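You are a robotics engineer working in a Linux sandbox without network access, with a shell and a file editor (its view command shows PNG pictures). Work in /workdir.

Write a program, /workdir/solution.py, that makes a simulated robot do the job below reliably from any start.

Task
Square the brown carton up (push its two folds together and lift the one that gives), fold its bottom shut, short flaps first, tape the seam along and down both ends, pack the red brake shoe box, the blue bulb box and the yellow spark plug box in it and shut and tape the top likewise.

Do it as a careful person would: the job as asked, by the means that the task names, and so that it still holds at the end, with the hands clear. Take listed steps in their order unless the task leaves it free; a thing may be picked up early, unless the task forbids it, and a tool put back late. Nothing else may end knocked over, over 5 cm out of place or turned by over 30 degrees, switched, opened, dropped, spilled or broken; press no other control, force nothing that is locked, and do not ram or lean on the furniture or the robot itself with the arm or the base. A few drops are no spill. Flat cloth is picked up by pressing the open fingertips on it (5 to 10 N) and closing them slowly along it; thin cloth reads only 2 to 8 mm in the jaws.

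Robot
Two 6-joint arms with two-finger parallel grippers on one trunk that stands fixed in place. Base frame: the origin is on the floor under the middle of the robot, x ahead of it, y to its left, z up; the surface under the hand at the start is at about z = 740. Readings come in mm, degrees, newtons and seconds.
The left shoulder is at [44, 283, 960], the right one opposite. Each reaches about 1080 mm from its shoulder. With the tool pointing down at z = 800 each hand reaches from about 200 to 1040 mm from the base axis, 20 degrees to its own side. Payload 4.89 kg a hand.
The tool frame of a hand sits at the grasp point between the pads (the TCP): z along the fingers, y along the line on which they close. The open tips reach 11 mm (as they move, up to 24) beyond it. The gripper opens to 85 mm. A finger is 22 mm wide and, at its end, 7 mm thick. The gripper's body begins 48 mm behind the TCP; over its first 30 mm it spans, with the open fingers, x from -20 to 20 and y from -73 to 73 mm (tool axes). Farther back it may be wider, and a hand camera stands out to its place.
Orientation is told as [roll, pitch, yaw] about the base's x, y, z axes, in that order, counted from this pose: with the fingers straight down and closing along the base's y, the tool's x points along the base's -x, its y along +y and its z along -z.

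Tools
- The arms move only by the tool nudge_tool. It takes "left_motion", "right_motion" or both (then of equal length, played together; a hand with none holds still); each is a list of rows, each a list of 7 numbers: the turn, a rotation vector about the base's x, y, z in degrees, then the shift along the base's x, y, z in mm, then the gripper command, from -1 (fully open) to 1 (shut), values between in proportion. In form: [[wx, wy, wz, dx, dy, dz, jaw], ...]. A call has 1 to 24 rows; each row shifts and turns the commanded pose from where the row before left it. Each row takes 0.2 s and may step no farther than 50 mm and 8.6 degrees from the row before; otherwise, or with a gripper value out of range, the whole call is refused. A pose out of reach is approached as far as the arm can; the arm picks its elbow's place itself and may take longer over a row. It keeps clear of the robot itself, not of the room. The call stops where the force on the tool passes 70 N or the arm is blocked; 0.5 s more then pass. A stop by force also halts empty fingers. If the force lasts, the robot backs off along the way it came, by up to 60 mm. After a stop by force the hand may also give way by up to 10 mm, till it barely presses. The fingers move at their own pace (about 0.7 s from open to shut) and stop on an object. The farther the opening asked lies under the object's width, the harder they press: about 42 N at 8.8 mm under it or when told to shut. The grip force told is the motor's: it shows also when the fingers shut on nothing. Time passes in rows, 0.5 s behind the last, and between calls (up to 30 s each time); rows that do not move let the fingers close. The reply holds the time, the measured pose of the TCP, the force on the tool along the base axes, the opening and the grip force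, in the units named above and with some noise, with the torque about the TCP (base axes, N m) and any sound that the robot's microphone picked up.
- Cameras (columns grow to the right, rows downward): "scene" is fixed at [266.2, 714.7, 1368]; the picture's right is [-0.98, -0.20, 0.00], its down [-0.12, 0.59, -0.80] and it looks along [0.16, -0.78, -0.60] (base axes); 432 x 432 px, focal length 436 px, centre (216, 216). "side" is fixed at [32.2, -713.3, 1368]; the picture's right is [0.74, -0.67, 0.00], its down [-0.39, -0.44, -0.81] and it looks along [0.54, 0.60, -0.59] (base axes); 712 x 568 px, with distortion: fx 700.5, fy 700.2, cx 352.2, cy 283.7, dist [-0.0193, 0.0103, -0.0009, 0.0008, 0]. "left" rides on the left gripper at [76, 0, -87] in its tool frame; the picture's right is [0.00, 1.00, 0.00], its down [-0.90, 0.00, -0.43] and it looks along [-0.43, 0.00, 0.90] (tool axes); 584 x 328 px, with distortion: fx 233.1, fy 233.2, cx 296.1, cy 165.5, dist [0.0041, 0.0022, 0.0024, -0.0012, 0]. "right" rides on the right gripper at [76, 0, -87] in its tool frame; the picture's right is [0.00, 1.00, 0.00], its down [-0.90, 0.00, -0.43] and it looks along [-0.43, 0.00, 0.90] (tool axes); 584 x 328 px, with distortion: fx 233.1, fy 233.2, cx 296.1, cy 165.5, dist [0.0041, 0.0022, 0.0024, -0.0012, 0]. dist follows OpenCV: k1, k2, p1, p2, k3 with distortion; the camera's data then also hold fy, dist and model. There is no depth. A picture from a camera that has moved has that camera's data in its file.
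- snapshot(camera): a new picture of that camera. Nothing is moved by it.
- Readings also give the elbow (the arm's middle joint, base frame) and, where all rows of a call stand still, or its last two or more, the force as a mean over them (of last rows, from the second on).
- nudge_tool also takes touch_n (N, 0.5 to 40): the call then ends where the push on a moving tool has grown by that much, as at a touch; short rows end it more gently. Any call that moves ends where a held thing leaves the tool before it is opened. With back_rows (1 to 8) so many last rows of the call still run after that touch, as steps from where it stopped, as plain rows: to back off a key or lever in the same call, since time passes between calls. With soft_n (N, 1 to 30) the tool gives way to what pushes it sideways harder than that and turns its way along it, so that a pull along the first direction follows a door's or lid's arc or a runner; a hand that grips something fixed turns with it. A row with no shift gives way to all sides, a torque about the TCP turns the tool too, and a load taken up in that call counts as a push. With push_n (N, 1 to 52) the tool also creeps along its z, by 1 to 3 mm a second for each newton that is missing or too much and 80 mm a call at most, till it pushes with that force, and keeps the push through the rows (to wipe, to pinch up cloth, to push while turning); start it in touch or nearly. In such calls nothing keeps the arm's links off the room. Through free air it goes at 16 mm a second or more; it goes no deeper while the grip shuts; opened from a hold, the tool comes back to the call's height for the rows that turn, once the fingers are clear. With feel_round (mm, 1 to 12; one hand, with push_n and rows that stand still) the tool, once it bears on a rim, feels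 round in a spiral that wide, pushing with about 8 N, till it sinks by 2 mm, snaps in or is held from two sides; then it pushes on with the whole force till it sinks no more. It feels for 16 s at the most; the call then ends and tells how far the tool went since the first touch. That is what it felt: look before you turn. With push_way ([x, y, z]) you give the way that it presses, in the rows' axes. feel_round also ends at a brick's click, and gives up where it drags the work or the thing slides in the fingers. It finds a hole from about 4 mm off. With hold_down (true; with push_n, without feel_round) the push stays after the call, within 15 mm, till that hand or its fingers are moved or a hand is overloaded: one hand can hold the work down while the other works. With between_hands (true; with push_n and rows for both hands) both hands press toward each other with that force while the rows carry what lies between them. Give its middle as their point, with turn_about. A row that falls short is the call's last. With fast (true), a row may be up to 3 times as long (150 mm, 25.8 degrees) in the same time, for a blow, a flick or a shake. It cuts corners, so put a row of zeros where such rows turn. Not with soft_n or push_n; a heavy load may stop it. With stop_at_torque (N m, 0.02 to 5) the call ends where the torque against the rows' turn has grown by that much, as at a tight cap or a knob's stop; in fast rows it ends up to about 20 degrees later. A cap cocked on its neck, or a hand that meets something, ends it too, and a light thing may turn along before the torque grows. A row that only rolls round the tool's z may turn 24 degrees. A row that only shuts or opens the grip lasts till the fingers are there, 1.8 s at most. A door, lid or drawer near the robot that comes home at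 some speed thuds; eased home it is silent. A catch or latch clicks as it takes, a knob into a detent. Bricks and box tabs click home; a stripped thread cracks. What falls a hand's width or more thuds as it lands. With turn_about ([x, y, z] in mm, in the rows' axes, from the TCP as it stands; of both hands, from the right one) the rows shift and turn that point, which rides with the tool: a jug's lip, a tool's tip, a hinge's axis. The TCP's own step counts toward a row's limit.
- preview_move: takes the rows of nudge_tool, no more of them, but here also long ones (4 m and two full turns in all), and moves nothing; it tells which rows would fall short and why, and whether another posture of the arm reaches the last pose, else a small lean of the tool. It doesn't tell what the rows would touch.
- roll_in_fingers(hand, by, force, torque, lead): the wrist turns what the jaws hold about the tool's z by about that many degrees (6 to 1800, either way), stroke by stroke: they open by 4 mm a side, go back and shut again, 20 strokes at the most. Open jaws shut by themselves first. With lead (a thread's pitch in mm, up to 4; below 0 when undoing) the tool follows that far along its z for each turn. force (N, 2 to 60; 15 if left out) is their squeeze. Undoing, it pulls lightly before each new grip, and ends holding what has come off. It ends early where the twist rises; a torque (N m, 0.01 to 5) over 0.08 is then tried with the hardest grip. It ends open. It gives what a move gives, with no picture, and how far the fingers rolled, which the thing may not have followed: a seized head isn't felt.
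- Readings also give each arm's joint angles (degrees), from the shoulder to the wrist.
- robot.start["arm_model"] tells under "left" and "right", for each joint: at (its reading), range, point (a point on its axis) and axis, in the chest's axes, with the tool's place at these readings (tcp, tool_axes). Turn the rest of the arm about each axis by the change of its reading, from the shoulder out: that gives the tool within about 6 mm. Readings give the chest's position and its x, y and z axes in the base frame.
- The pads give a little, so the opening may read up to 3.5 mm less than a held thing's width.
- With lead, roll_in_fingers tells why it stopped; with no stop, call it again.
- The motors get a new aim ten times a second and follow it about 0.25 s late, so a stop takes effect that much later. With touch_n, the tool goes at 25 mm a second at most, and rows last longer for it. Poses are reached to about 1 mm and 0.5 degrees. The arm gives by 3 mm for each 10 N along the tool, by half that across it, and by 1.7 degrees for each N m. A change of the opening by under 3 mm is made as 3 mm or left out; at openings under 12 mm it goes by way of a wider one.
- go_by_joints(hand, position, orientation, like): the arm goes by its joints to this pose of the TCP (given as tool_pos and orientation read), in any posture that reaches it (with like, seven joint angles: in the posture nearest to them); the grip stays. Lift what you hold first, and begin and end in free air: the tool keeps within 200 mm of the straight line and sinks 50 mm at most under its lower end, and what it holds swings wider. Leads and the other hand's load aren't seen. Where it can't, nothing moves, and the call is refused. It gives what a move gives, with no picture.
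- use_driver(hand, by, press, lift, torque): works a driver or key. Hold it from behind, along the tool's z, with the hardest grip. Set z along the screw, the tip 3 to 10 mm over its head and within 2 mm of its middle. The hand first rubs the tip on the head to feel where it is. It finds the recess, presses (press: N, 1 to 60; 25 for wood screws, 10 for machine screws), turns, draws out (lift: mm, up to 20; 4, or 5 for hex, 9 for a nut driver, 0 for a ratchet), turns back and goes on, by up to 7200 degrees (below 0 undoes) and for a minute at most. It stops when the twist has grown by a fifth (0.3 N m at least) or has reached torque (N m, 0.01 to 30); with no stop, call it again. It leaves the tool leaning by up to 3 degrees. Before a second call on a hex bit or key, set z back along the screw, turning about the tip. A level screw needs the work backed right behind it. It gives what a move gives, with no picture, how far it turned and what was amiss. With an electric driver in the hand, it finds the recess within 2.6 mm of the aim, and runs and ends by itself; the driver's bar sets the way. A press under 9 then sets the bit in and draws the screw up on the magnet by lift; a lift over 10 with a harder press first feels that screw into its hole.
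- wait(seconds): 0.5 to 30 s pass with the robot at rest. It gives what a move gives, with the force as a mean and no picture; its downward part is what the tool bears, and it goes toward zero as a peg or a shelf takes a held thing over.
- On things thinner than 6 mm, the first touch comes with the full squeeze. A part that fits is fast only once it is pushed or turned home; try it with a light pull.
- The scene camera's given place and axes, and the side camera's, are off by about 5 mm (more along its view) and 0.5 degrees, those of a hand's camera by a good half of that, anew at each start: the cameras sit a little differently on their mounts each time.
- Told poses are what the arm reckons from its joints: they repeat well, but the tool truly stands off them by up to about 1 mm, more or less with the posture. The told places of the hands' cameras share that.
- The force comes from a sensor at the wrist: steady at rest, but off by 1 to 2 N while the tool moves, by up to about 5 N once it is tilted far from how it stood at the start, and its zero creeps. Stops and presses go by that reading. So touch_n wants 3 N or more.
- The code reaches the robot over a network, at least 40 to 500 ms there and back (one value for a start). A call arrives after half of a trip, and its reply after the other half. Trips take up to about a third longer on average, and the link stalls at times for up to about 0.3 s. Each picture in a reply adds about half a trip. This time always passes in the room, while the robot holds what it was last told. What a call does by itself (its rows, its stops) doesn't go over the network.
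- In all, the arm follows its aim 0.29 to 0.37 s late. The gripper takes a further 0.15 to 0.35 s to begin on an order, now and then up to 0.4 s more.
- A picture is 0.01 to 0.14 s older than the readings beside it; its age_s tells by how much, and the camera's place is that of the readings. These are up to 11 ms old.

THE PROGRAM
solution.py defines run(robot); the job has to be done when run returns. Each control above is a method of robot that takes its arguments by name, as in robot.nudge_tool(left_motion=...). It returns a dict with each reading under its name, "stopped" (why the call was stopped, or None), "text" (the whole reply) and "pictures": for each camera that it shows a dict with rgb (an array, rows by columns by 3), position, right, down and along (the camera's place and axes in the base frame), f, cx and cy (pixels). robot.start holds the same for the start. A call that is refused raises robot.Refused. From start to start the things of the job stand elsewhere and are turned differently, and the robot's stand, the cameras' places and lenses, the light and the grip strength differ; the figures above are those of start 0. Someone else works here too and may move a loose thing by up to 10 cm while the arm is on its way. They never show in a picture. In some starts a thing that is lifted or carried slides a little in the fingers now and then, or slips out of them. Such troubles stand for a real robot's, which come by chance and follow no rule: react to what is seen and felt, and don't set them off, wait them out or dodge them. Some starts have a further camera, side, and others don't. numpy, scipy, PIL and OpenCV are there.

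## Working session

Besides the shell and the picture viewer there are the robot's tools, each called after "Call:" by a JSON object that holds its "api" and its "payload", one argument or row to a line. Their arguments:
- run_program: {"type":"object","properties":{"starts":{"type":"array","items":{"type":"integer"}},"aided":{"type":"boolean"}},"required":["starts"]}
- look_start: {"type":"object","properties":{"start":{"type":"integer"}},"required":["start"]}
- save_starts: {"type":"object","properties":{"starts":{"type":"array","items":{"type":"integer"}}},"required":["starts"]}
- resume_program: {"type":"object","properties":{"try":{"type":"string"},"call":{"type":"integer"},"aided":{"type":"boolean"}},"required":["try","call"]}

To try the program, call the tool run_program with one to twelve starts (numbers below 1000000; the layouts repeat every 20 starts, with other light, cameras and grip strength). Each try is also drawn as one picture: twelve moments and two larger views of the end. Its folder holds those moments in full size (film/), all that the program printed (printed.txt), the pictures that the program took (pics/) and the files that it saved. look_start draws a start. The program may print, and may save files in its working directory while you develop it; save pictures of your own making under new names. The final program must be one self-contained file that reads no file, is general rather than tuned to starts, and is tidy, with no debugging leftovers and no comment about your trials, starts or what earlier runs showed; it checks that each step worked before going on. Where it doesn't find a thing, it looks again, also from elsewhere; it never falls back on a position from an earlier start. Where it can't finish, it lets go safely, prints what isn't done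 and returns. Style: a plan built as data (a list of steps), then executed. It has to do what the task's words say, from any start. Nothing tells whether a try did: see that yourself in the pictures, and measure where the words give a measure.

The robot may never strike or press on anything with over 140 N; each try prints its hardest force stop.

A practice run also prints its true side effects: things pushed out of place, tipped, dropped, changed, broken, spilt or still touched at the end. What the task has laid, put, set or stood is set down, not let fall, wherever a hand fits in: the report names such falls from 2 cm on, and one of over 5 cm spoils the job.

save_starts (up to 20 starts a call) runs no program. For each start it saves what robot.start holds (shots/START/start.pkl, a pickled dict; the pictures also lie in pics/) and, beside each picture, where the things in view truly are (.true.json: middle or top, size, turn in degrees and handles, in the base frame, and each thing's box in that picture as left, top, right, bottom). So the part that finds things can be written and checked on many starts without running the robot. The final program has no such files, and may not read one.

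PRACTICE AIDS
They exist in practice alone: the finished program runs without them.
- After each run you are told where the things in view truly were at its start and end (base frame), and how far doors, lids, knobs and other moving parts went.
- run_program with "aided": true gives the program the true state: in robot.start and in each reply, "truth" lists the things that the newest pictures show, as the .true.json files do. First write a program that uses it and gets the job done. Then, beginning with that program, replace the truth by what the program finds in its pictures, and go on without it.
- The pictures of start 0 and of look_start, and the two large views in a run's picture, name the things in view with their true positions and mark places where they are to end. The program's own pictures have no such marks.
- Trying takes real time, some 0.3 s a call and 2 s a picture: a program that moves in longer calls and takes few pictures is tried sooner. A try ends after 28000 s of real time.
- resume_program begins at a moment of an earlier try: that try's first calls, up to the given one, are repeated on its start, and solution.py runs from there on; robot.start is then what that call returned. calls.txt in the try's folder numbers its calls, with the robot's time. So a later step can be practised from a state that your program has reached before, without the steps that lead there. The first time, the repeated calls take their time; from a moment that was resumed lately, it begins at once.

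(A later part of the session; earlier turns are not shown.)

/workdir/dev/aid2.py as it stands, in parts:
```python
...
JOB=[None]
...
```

View /tmp/m.png

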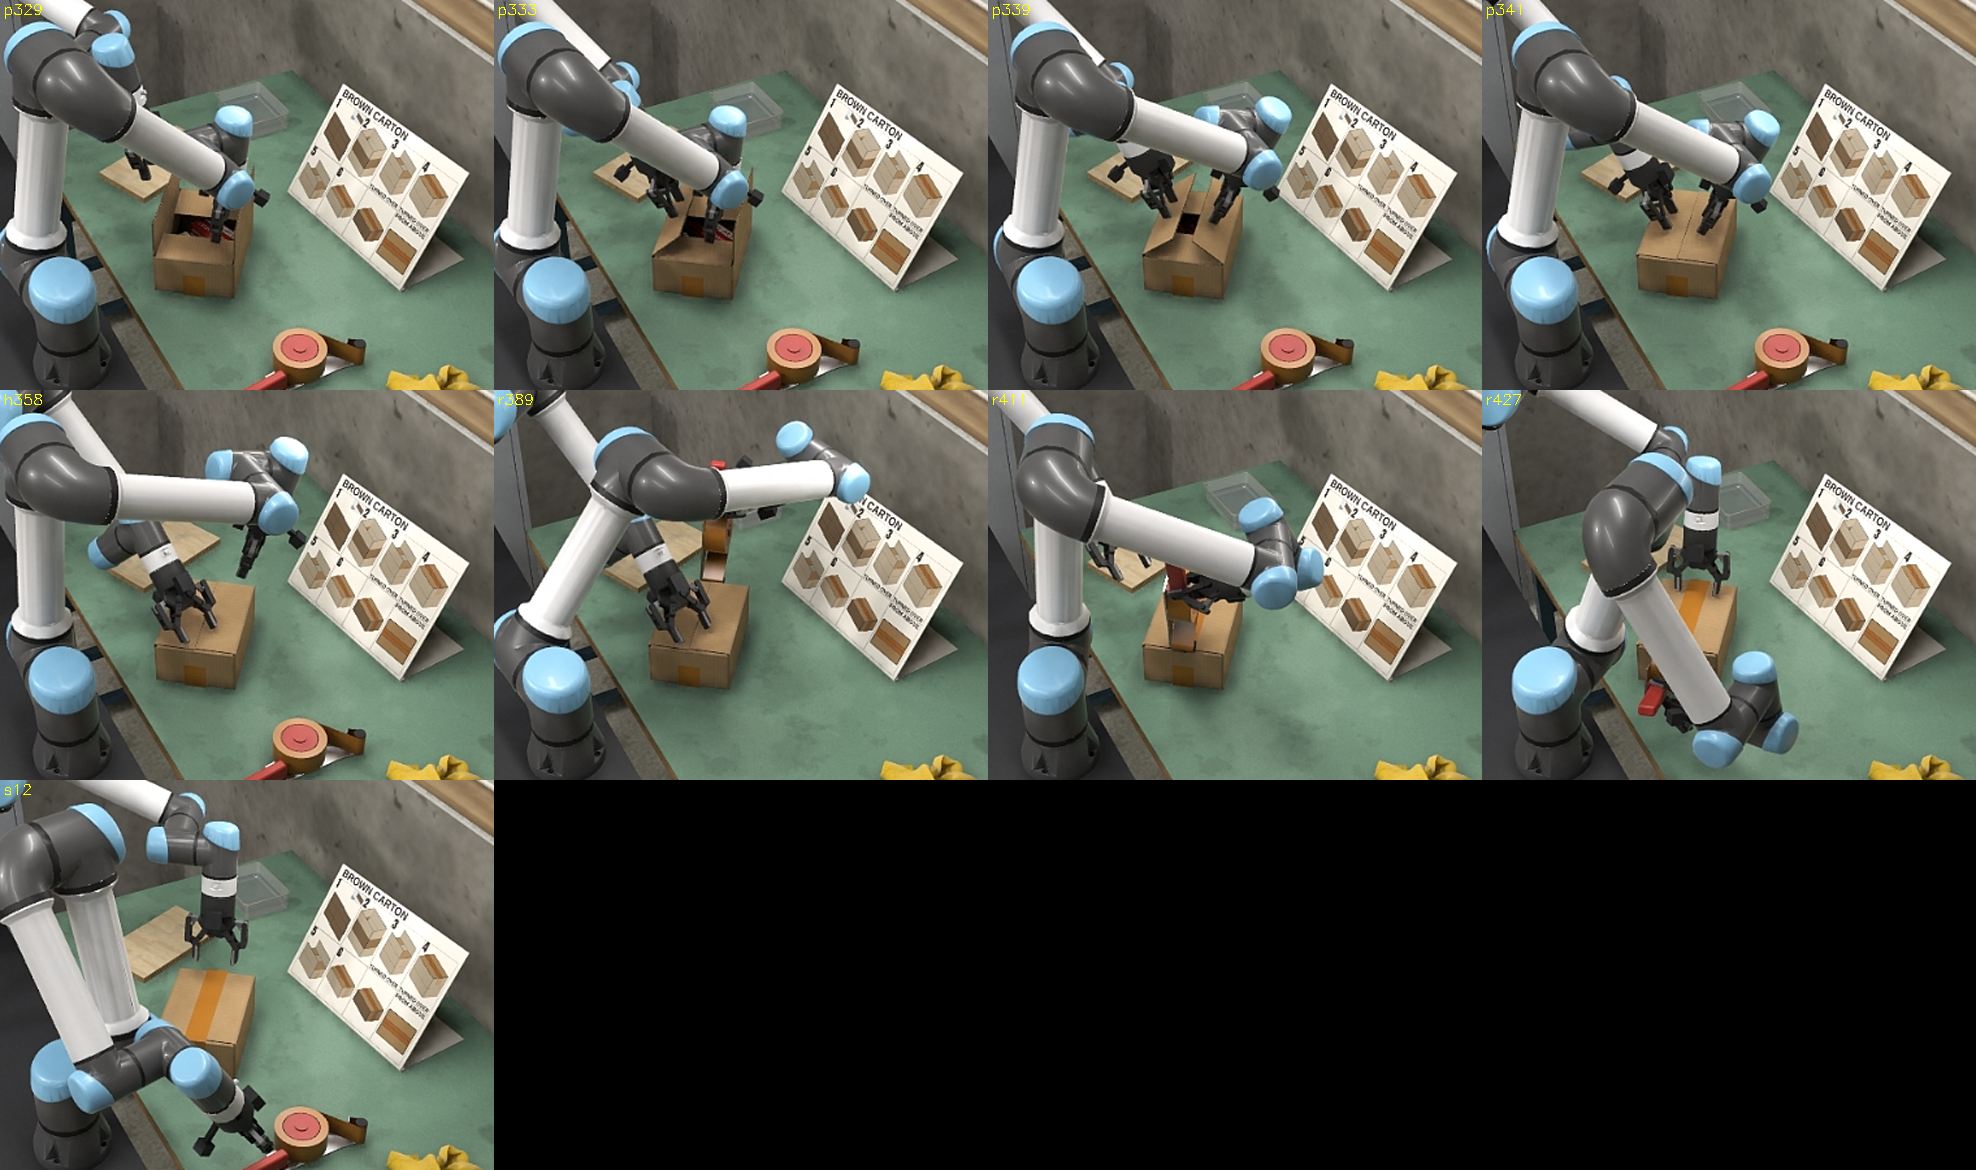

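View /workdir/runs/045_start14/film.png

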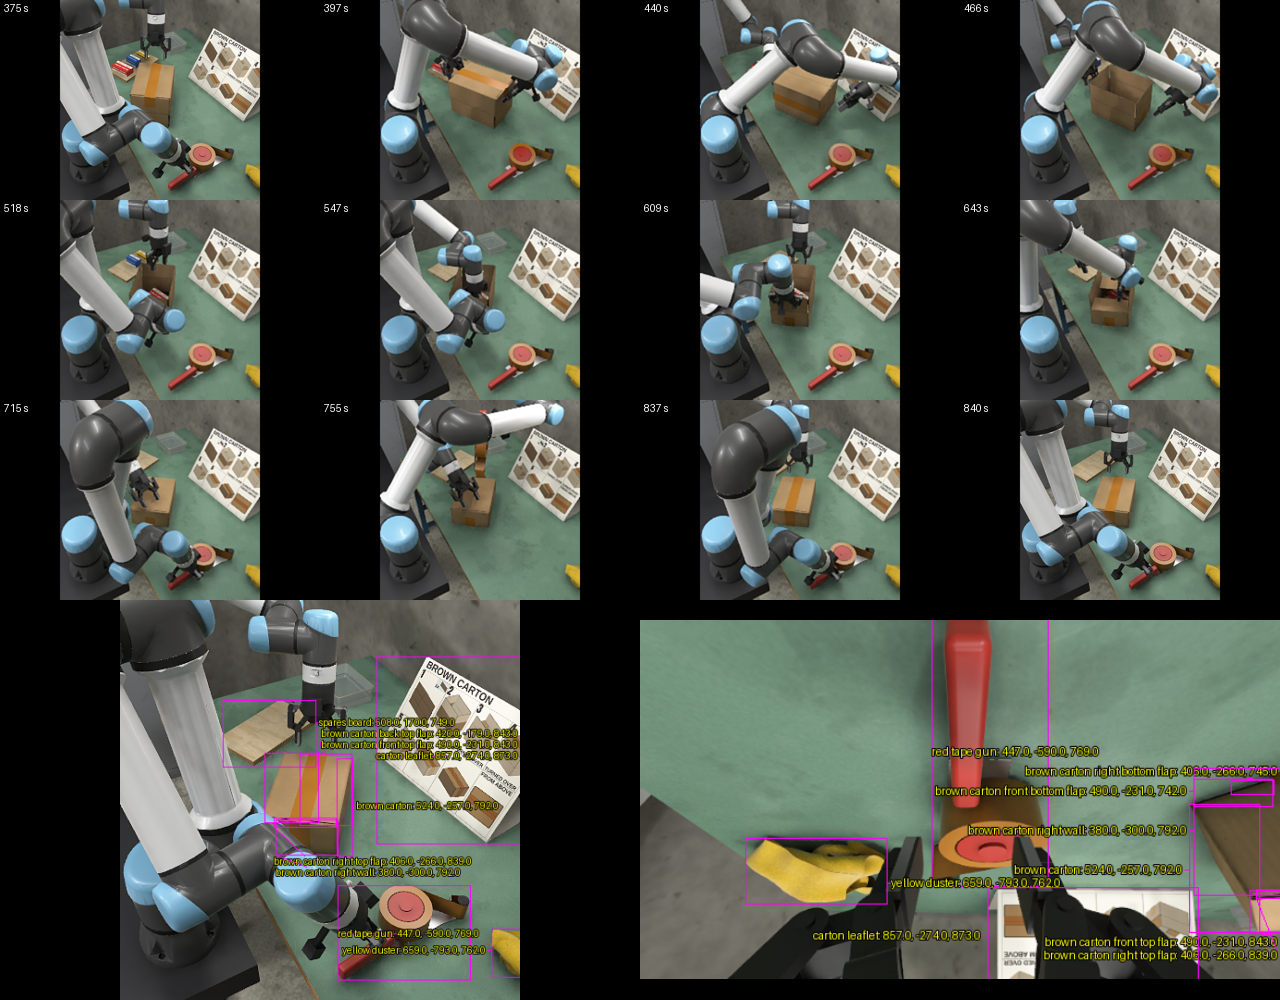

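```bash
cd /workdir; mkdir -p dev/bak1; cp dev/*.py dev/bak1/
cat dev/t_place.py dev/t_map.py dev/ld.py dev/t_box.py; ls dev/*.pkl; ls runs | tail -30
```

```text
import sys,time,pickle; exec(open('/tmp/base.py').read())
W=pickle.load(open('dev/worlds.pkl','rb'))
def world(s):
    w=W[s]; g=Ground.__new__(Ground); g.__dict__.update(w['ground']); g.table=Block(*g.table)
    blocks={'table':Block(pose((700,0,640)),(540,1200,100)),'ground':g,'leaflet':Block(w['L']@LEAFLET_FOOT@pose((10,0,149)),(10,210,149)),'shelf':Block(pose((g.back-45,0,1470)),(210,1000,100))}
    return w,g,blocks
_bp=best_place
def best_place(choices,tests,cost):
    r=_bp(choices,tests,cost); print('   ',[round(float(t(r[0][None])[0])) for t in tests],end=''); return r
xy=lambda T:(round(T[0,3]),round(T[1,3]),round(yaw_of(T)))
if __name__=='__main__':
  for s in map(int,sys.argv[1:]):
    t0=time.time(); w,g,blocks=world(s); print('%2d'%s,end='')
    A,m,r=squaring_place(w['C'],g,blocks); print(xy(A),m,end='')
    B,r2=closing_place(A@pose(R=rot(Z,180*m)),g,blocks); print(xy(B),'%.1fs'%(time.time()-t0))
import sys; sys.path.insert(0,'dev'); exec(open('dev/stats.py').read().split("if __name__")[0])
SEEN=pickle.load(open('dev/seen.pkl','rb')); W={}
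for s in range(20):
    names=('right0','left0','right1','left1'); D={n:L(run_dir(s)+'/'+n) for n in names}
    ref={h:table_colour(D[h+'0']['rgb']) for h in HANDS}
    P=[Picture(D[n],ref[n[:-1]],np.eye(4)) for n in names]; t=LAY[s]['brown carton']
    c=Carton(); ok=c.spot(P); gun=Thing('gun',moved(pose(GUN_HEIGHT*Z),GUN),'red',(1500,6000),.4,180); ok2=gun.spot(P)
    g=Ground(P,c,gun); W[s]=dict(SEEN[s],C=c.place,ground=g.__dict__|{'table':(g.table.T,g.table.half)})
    print(s,ok,ok2,np.round(apart(c.place,flat_pose(*t['centre'][:2],t['yaw']))),'%.2f %.2f'%(c.slot_depth(P,c.place),c.slot_depth(P,c.place@pose((170,0,0),rot(Z,180)))),np.round(apart(gun.place,SEEN[s]['G'])),g.front,g.back,np.round(2*g.table.half[:2]),round(yaw_of(g.table.T),1))
pickle.dump(W,open('dev/worlds.pkl','wb'))
import sys,json,pickle,time,glob; exec(open('/tmp/base.py').read())
def L(p):
    d=json.load(open(p+'.json')); d={k:(np.array(v) if k in('position','right','down','along','dist') else v) for k,v in d.items()}; d['rgb']=cv2.imread(p+'.png')[:,:,::-1].copy(); return d
def P(p,tint=None,mount=None):
    d=L(p); q=Picture(d,np.array(d['tint']) if tint is None else tint,np.array(d['mount']) if mount is None else mount); q.d=d; q.T={t['name'].replace('brown carton ',''):t for t in d['truth'] or []}; return q
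COL={'table':(0,160,0),'card':(200,150,90),'wood':(240,220,170),'tape':(255,120,0),'red':(255,0,0),'blue':(0,0,255),'yellow':(255,255,0),'grey':(70,70,70),'white':(255,255,255)}
def hueimg(p): return np.uint8(sum(p.hues[k][...,None]*np.array(c) for k,c in COL.items()).clip(0,255))
def draw(p,parts,col=(255,0,255),img=None,k=1):
    img=cv2.resize(p.rgb,None,fx=k,fy=k,interpolation=cv2.INTER_CUBIC) if img is None else img
    for _,pts in parts: cv2.polylines(img,[cv2.convexHull(np.int32(np.clip(((p.project(pts)+.5)*k-.5)*16,-1e5,1e5)))],True,col,1,cv2.LINE_AA,4)
    return img
def show(ims,cols=2):
    ims=list(ims)
    while len(ims)%cols: ims.append(0*ims[0])
    cv2.imwrite('/tmp/m.png',np.vstack([np.hstack(ims[r:r+cols]) for r in range(0,len(ims),cols)])[:,:,::-1])
exec(open('dev/ld.py').read()); LAY=pickle.load(open('dev/layouts.pkl','rb'))
NAME={'red':'red brake shoe box','blue':'blue bulb box','yellow':'yellow spark plug box'}
for s in range(20):
    d=f'runs/0{34 if s<10 else 35}_start{s}/'; t=table_colour(L(d+'left0')['rgb']); o='%2d '%s
    for names in (('left0','left1'),('board',)):
        ps=[Picture(L(d+n),t,np.eye(4)) for n in names]
        for k in BOX_SIZES:
            b=Box(k); T,tot,q=b.best_fit(ps,140); u=LAY[s][NAME[k]]
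            o+='%s %.2f %4.1f %4.1f|'%(k[0],q,np.linalg.norm(T[:2,3]-u['centre'][:2]),wrap(yaw_of(T)-u['yaw'],0,180)) if T is not None else k+' none|'
        o+='  '
    print(o)
dev/layouts.pkl
dev/seen.pkl
dev/truth.pkl
dev/worlds.pkl
034_start4
034_start5
034_start6
034_start7
034_start8
034_start9
035_start10
035_start11
035_start12
035_start13
035_start14
035_start15
035_start16
035_start17
035_start18
035_start19
036_start2
037_start2
038_start1
038_start15
038_start2
038_start4
038_start9
039_start14
040_start14
041_start14
042_start14
043_start14
044_start14
045_start14
```

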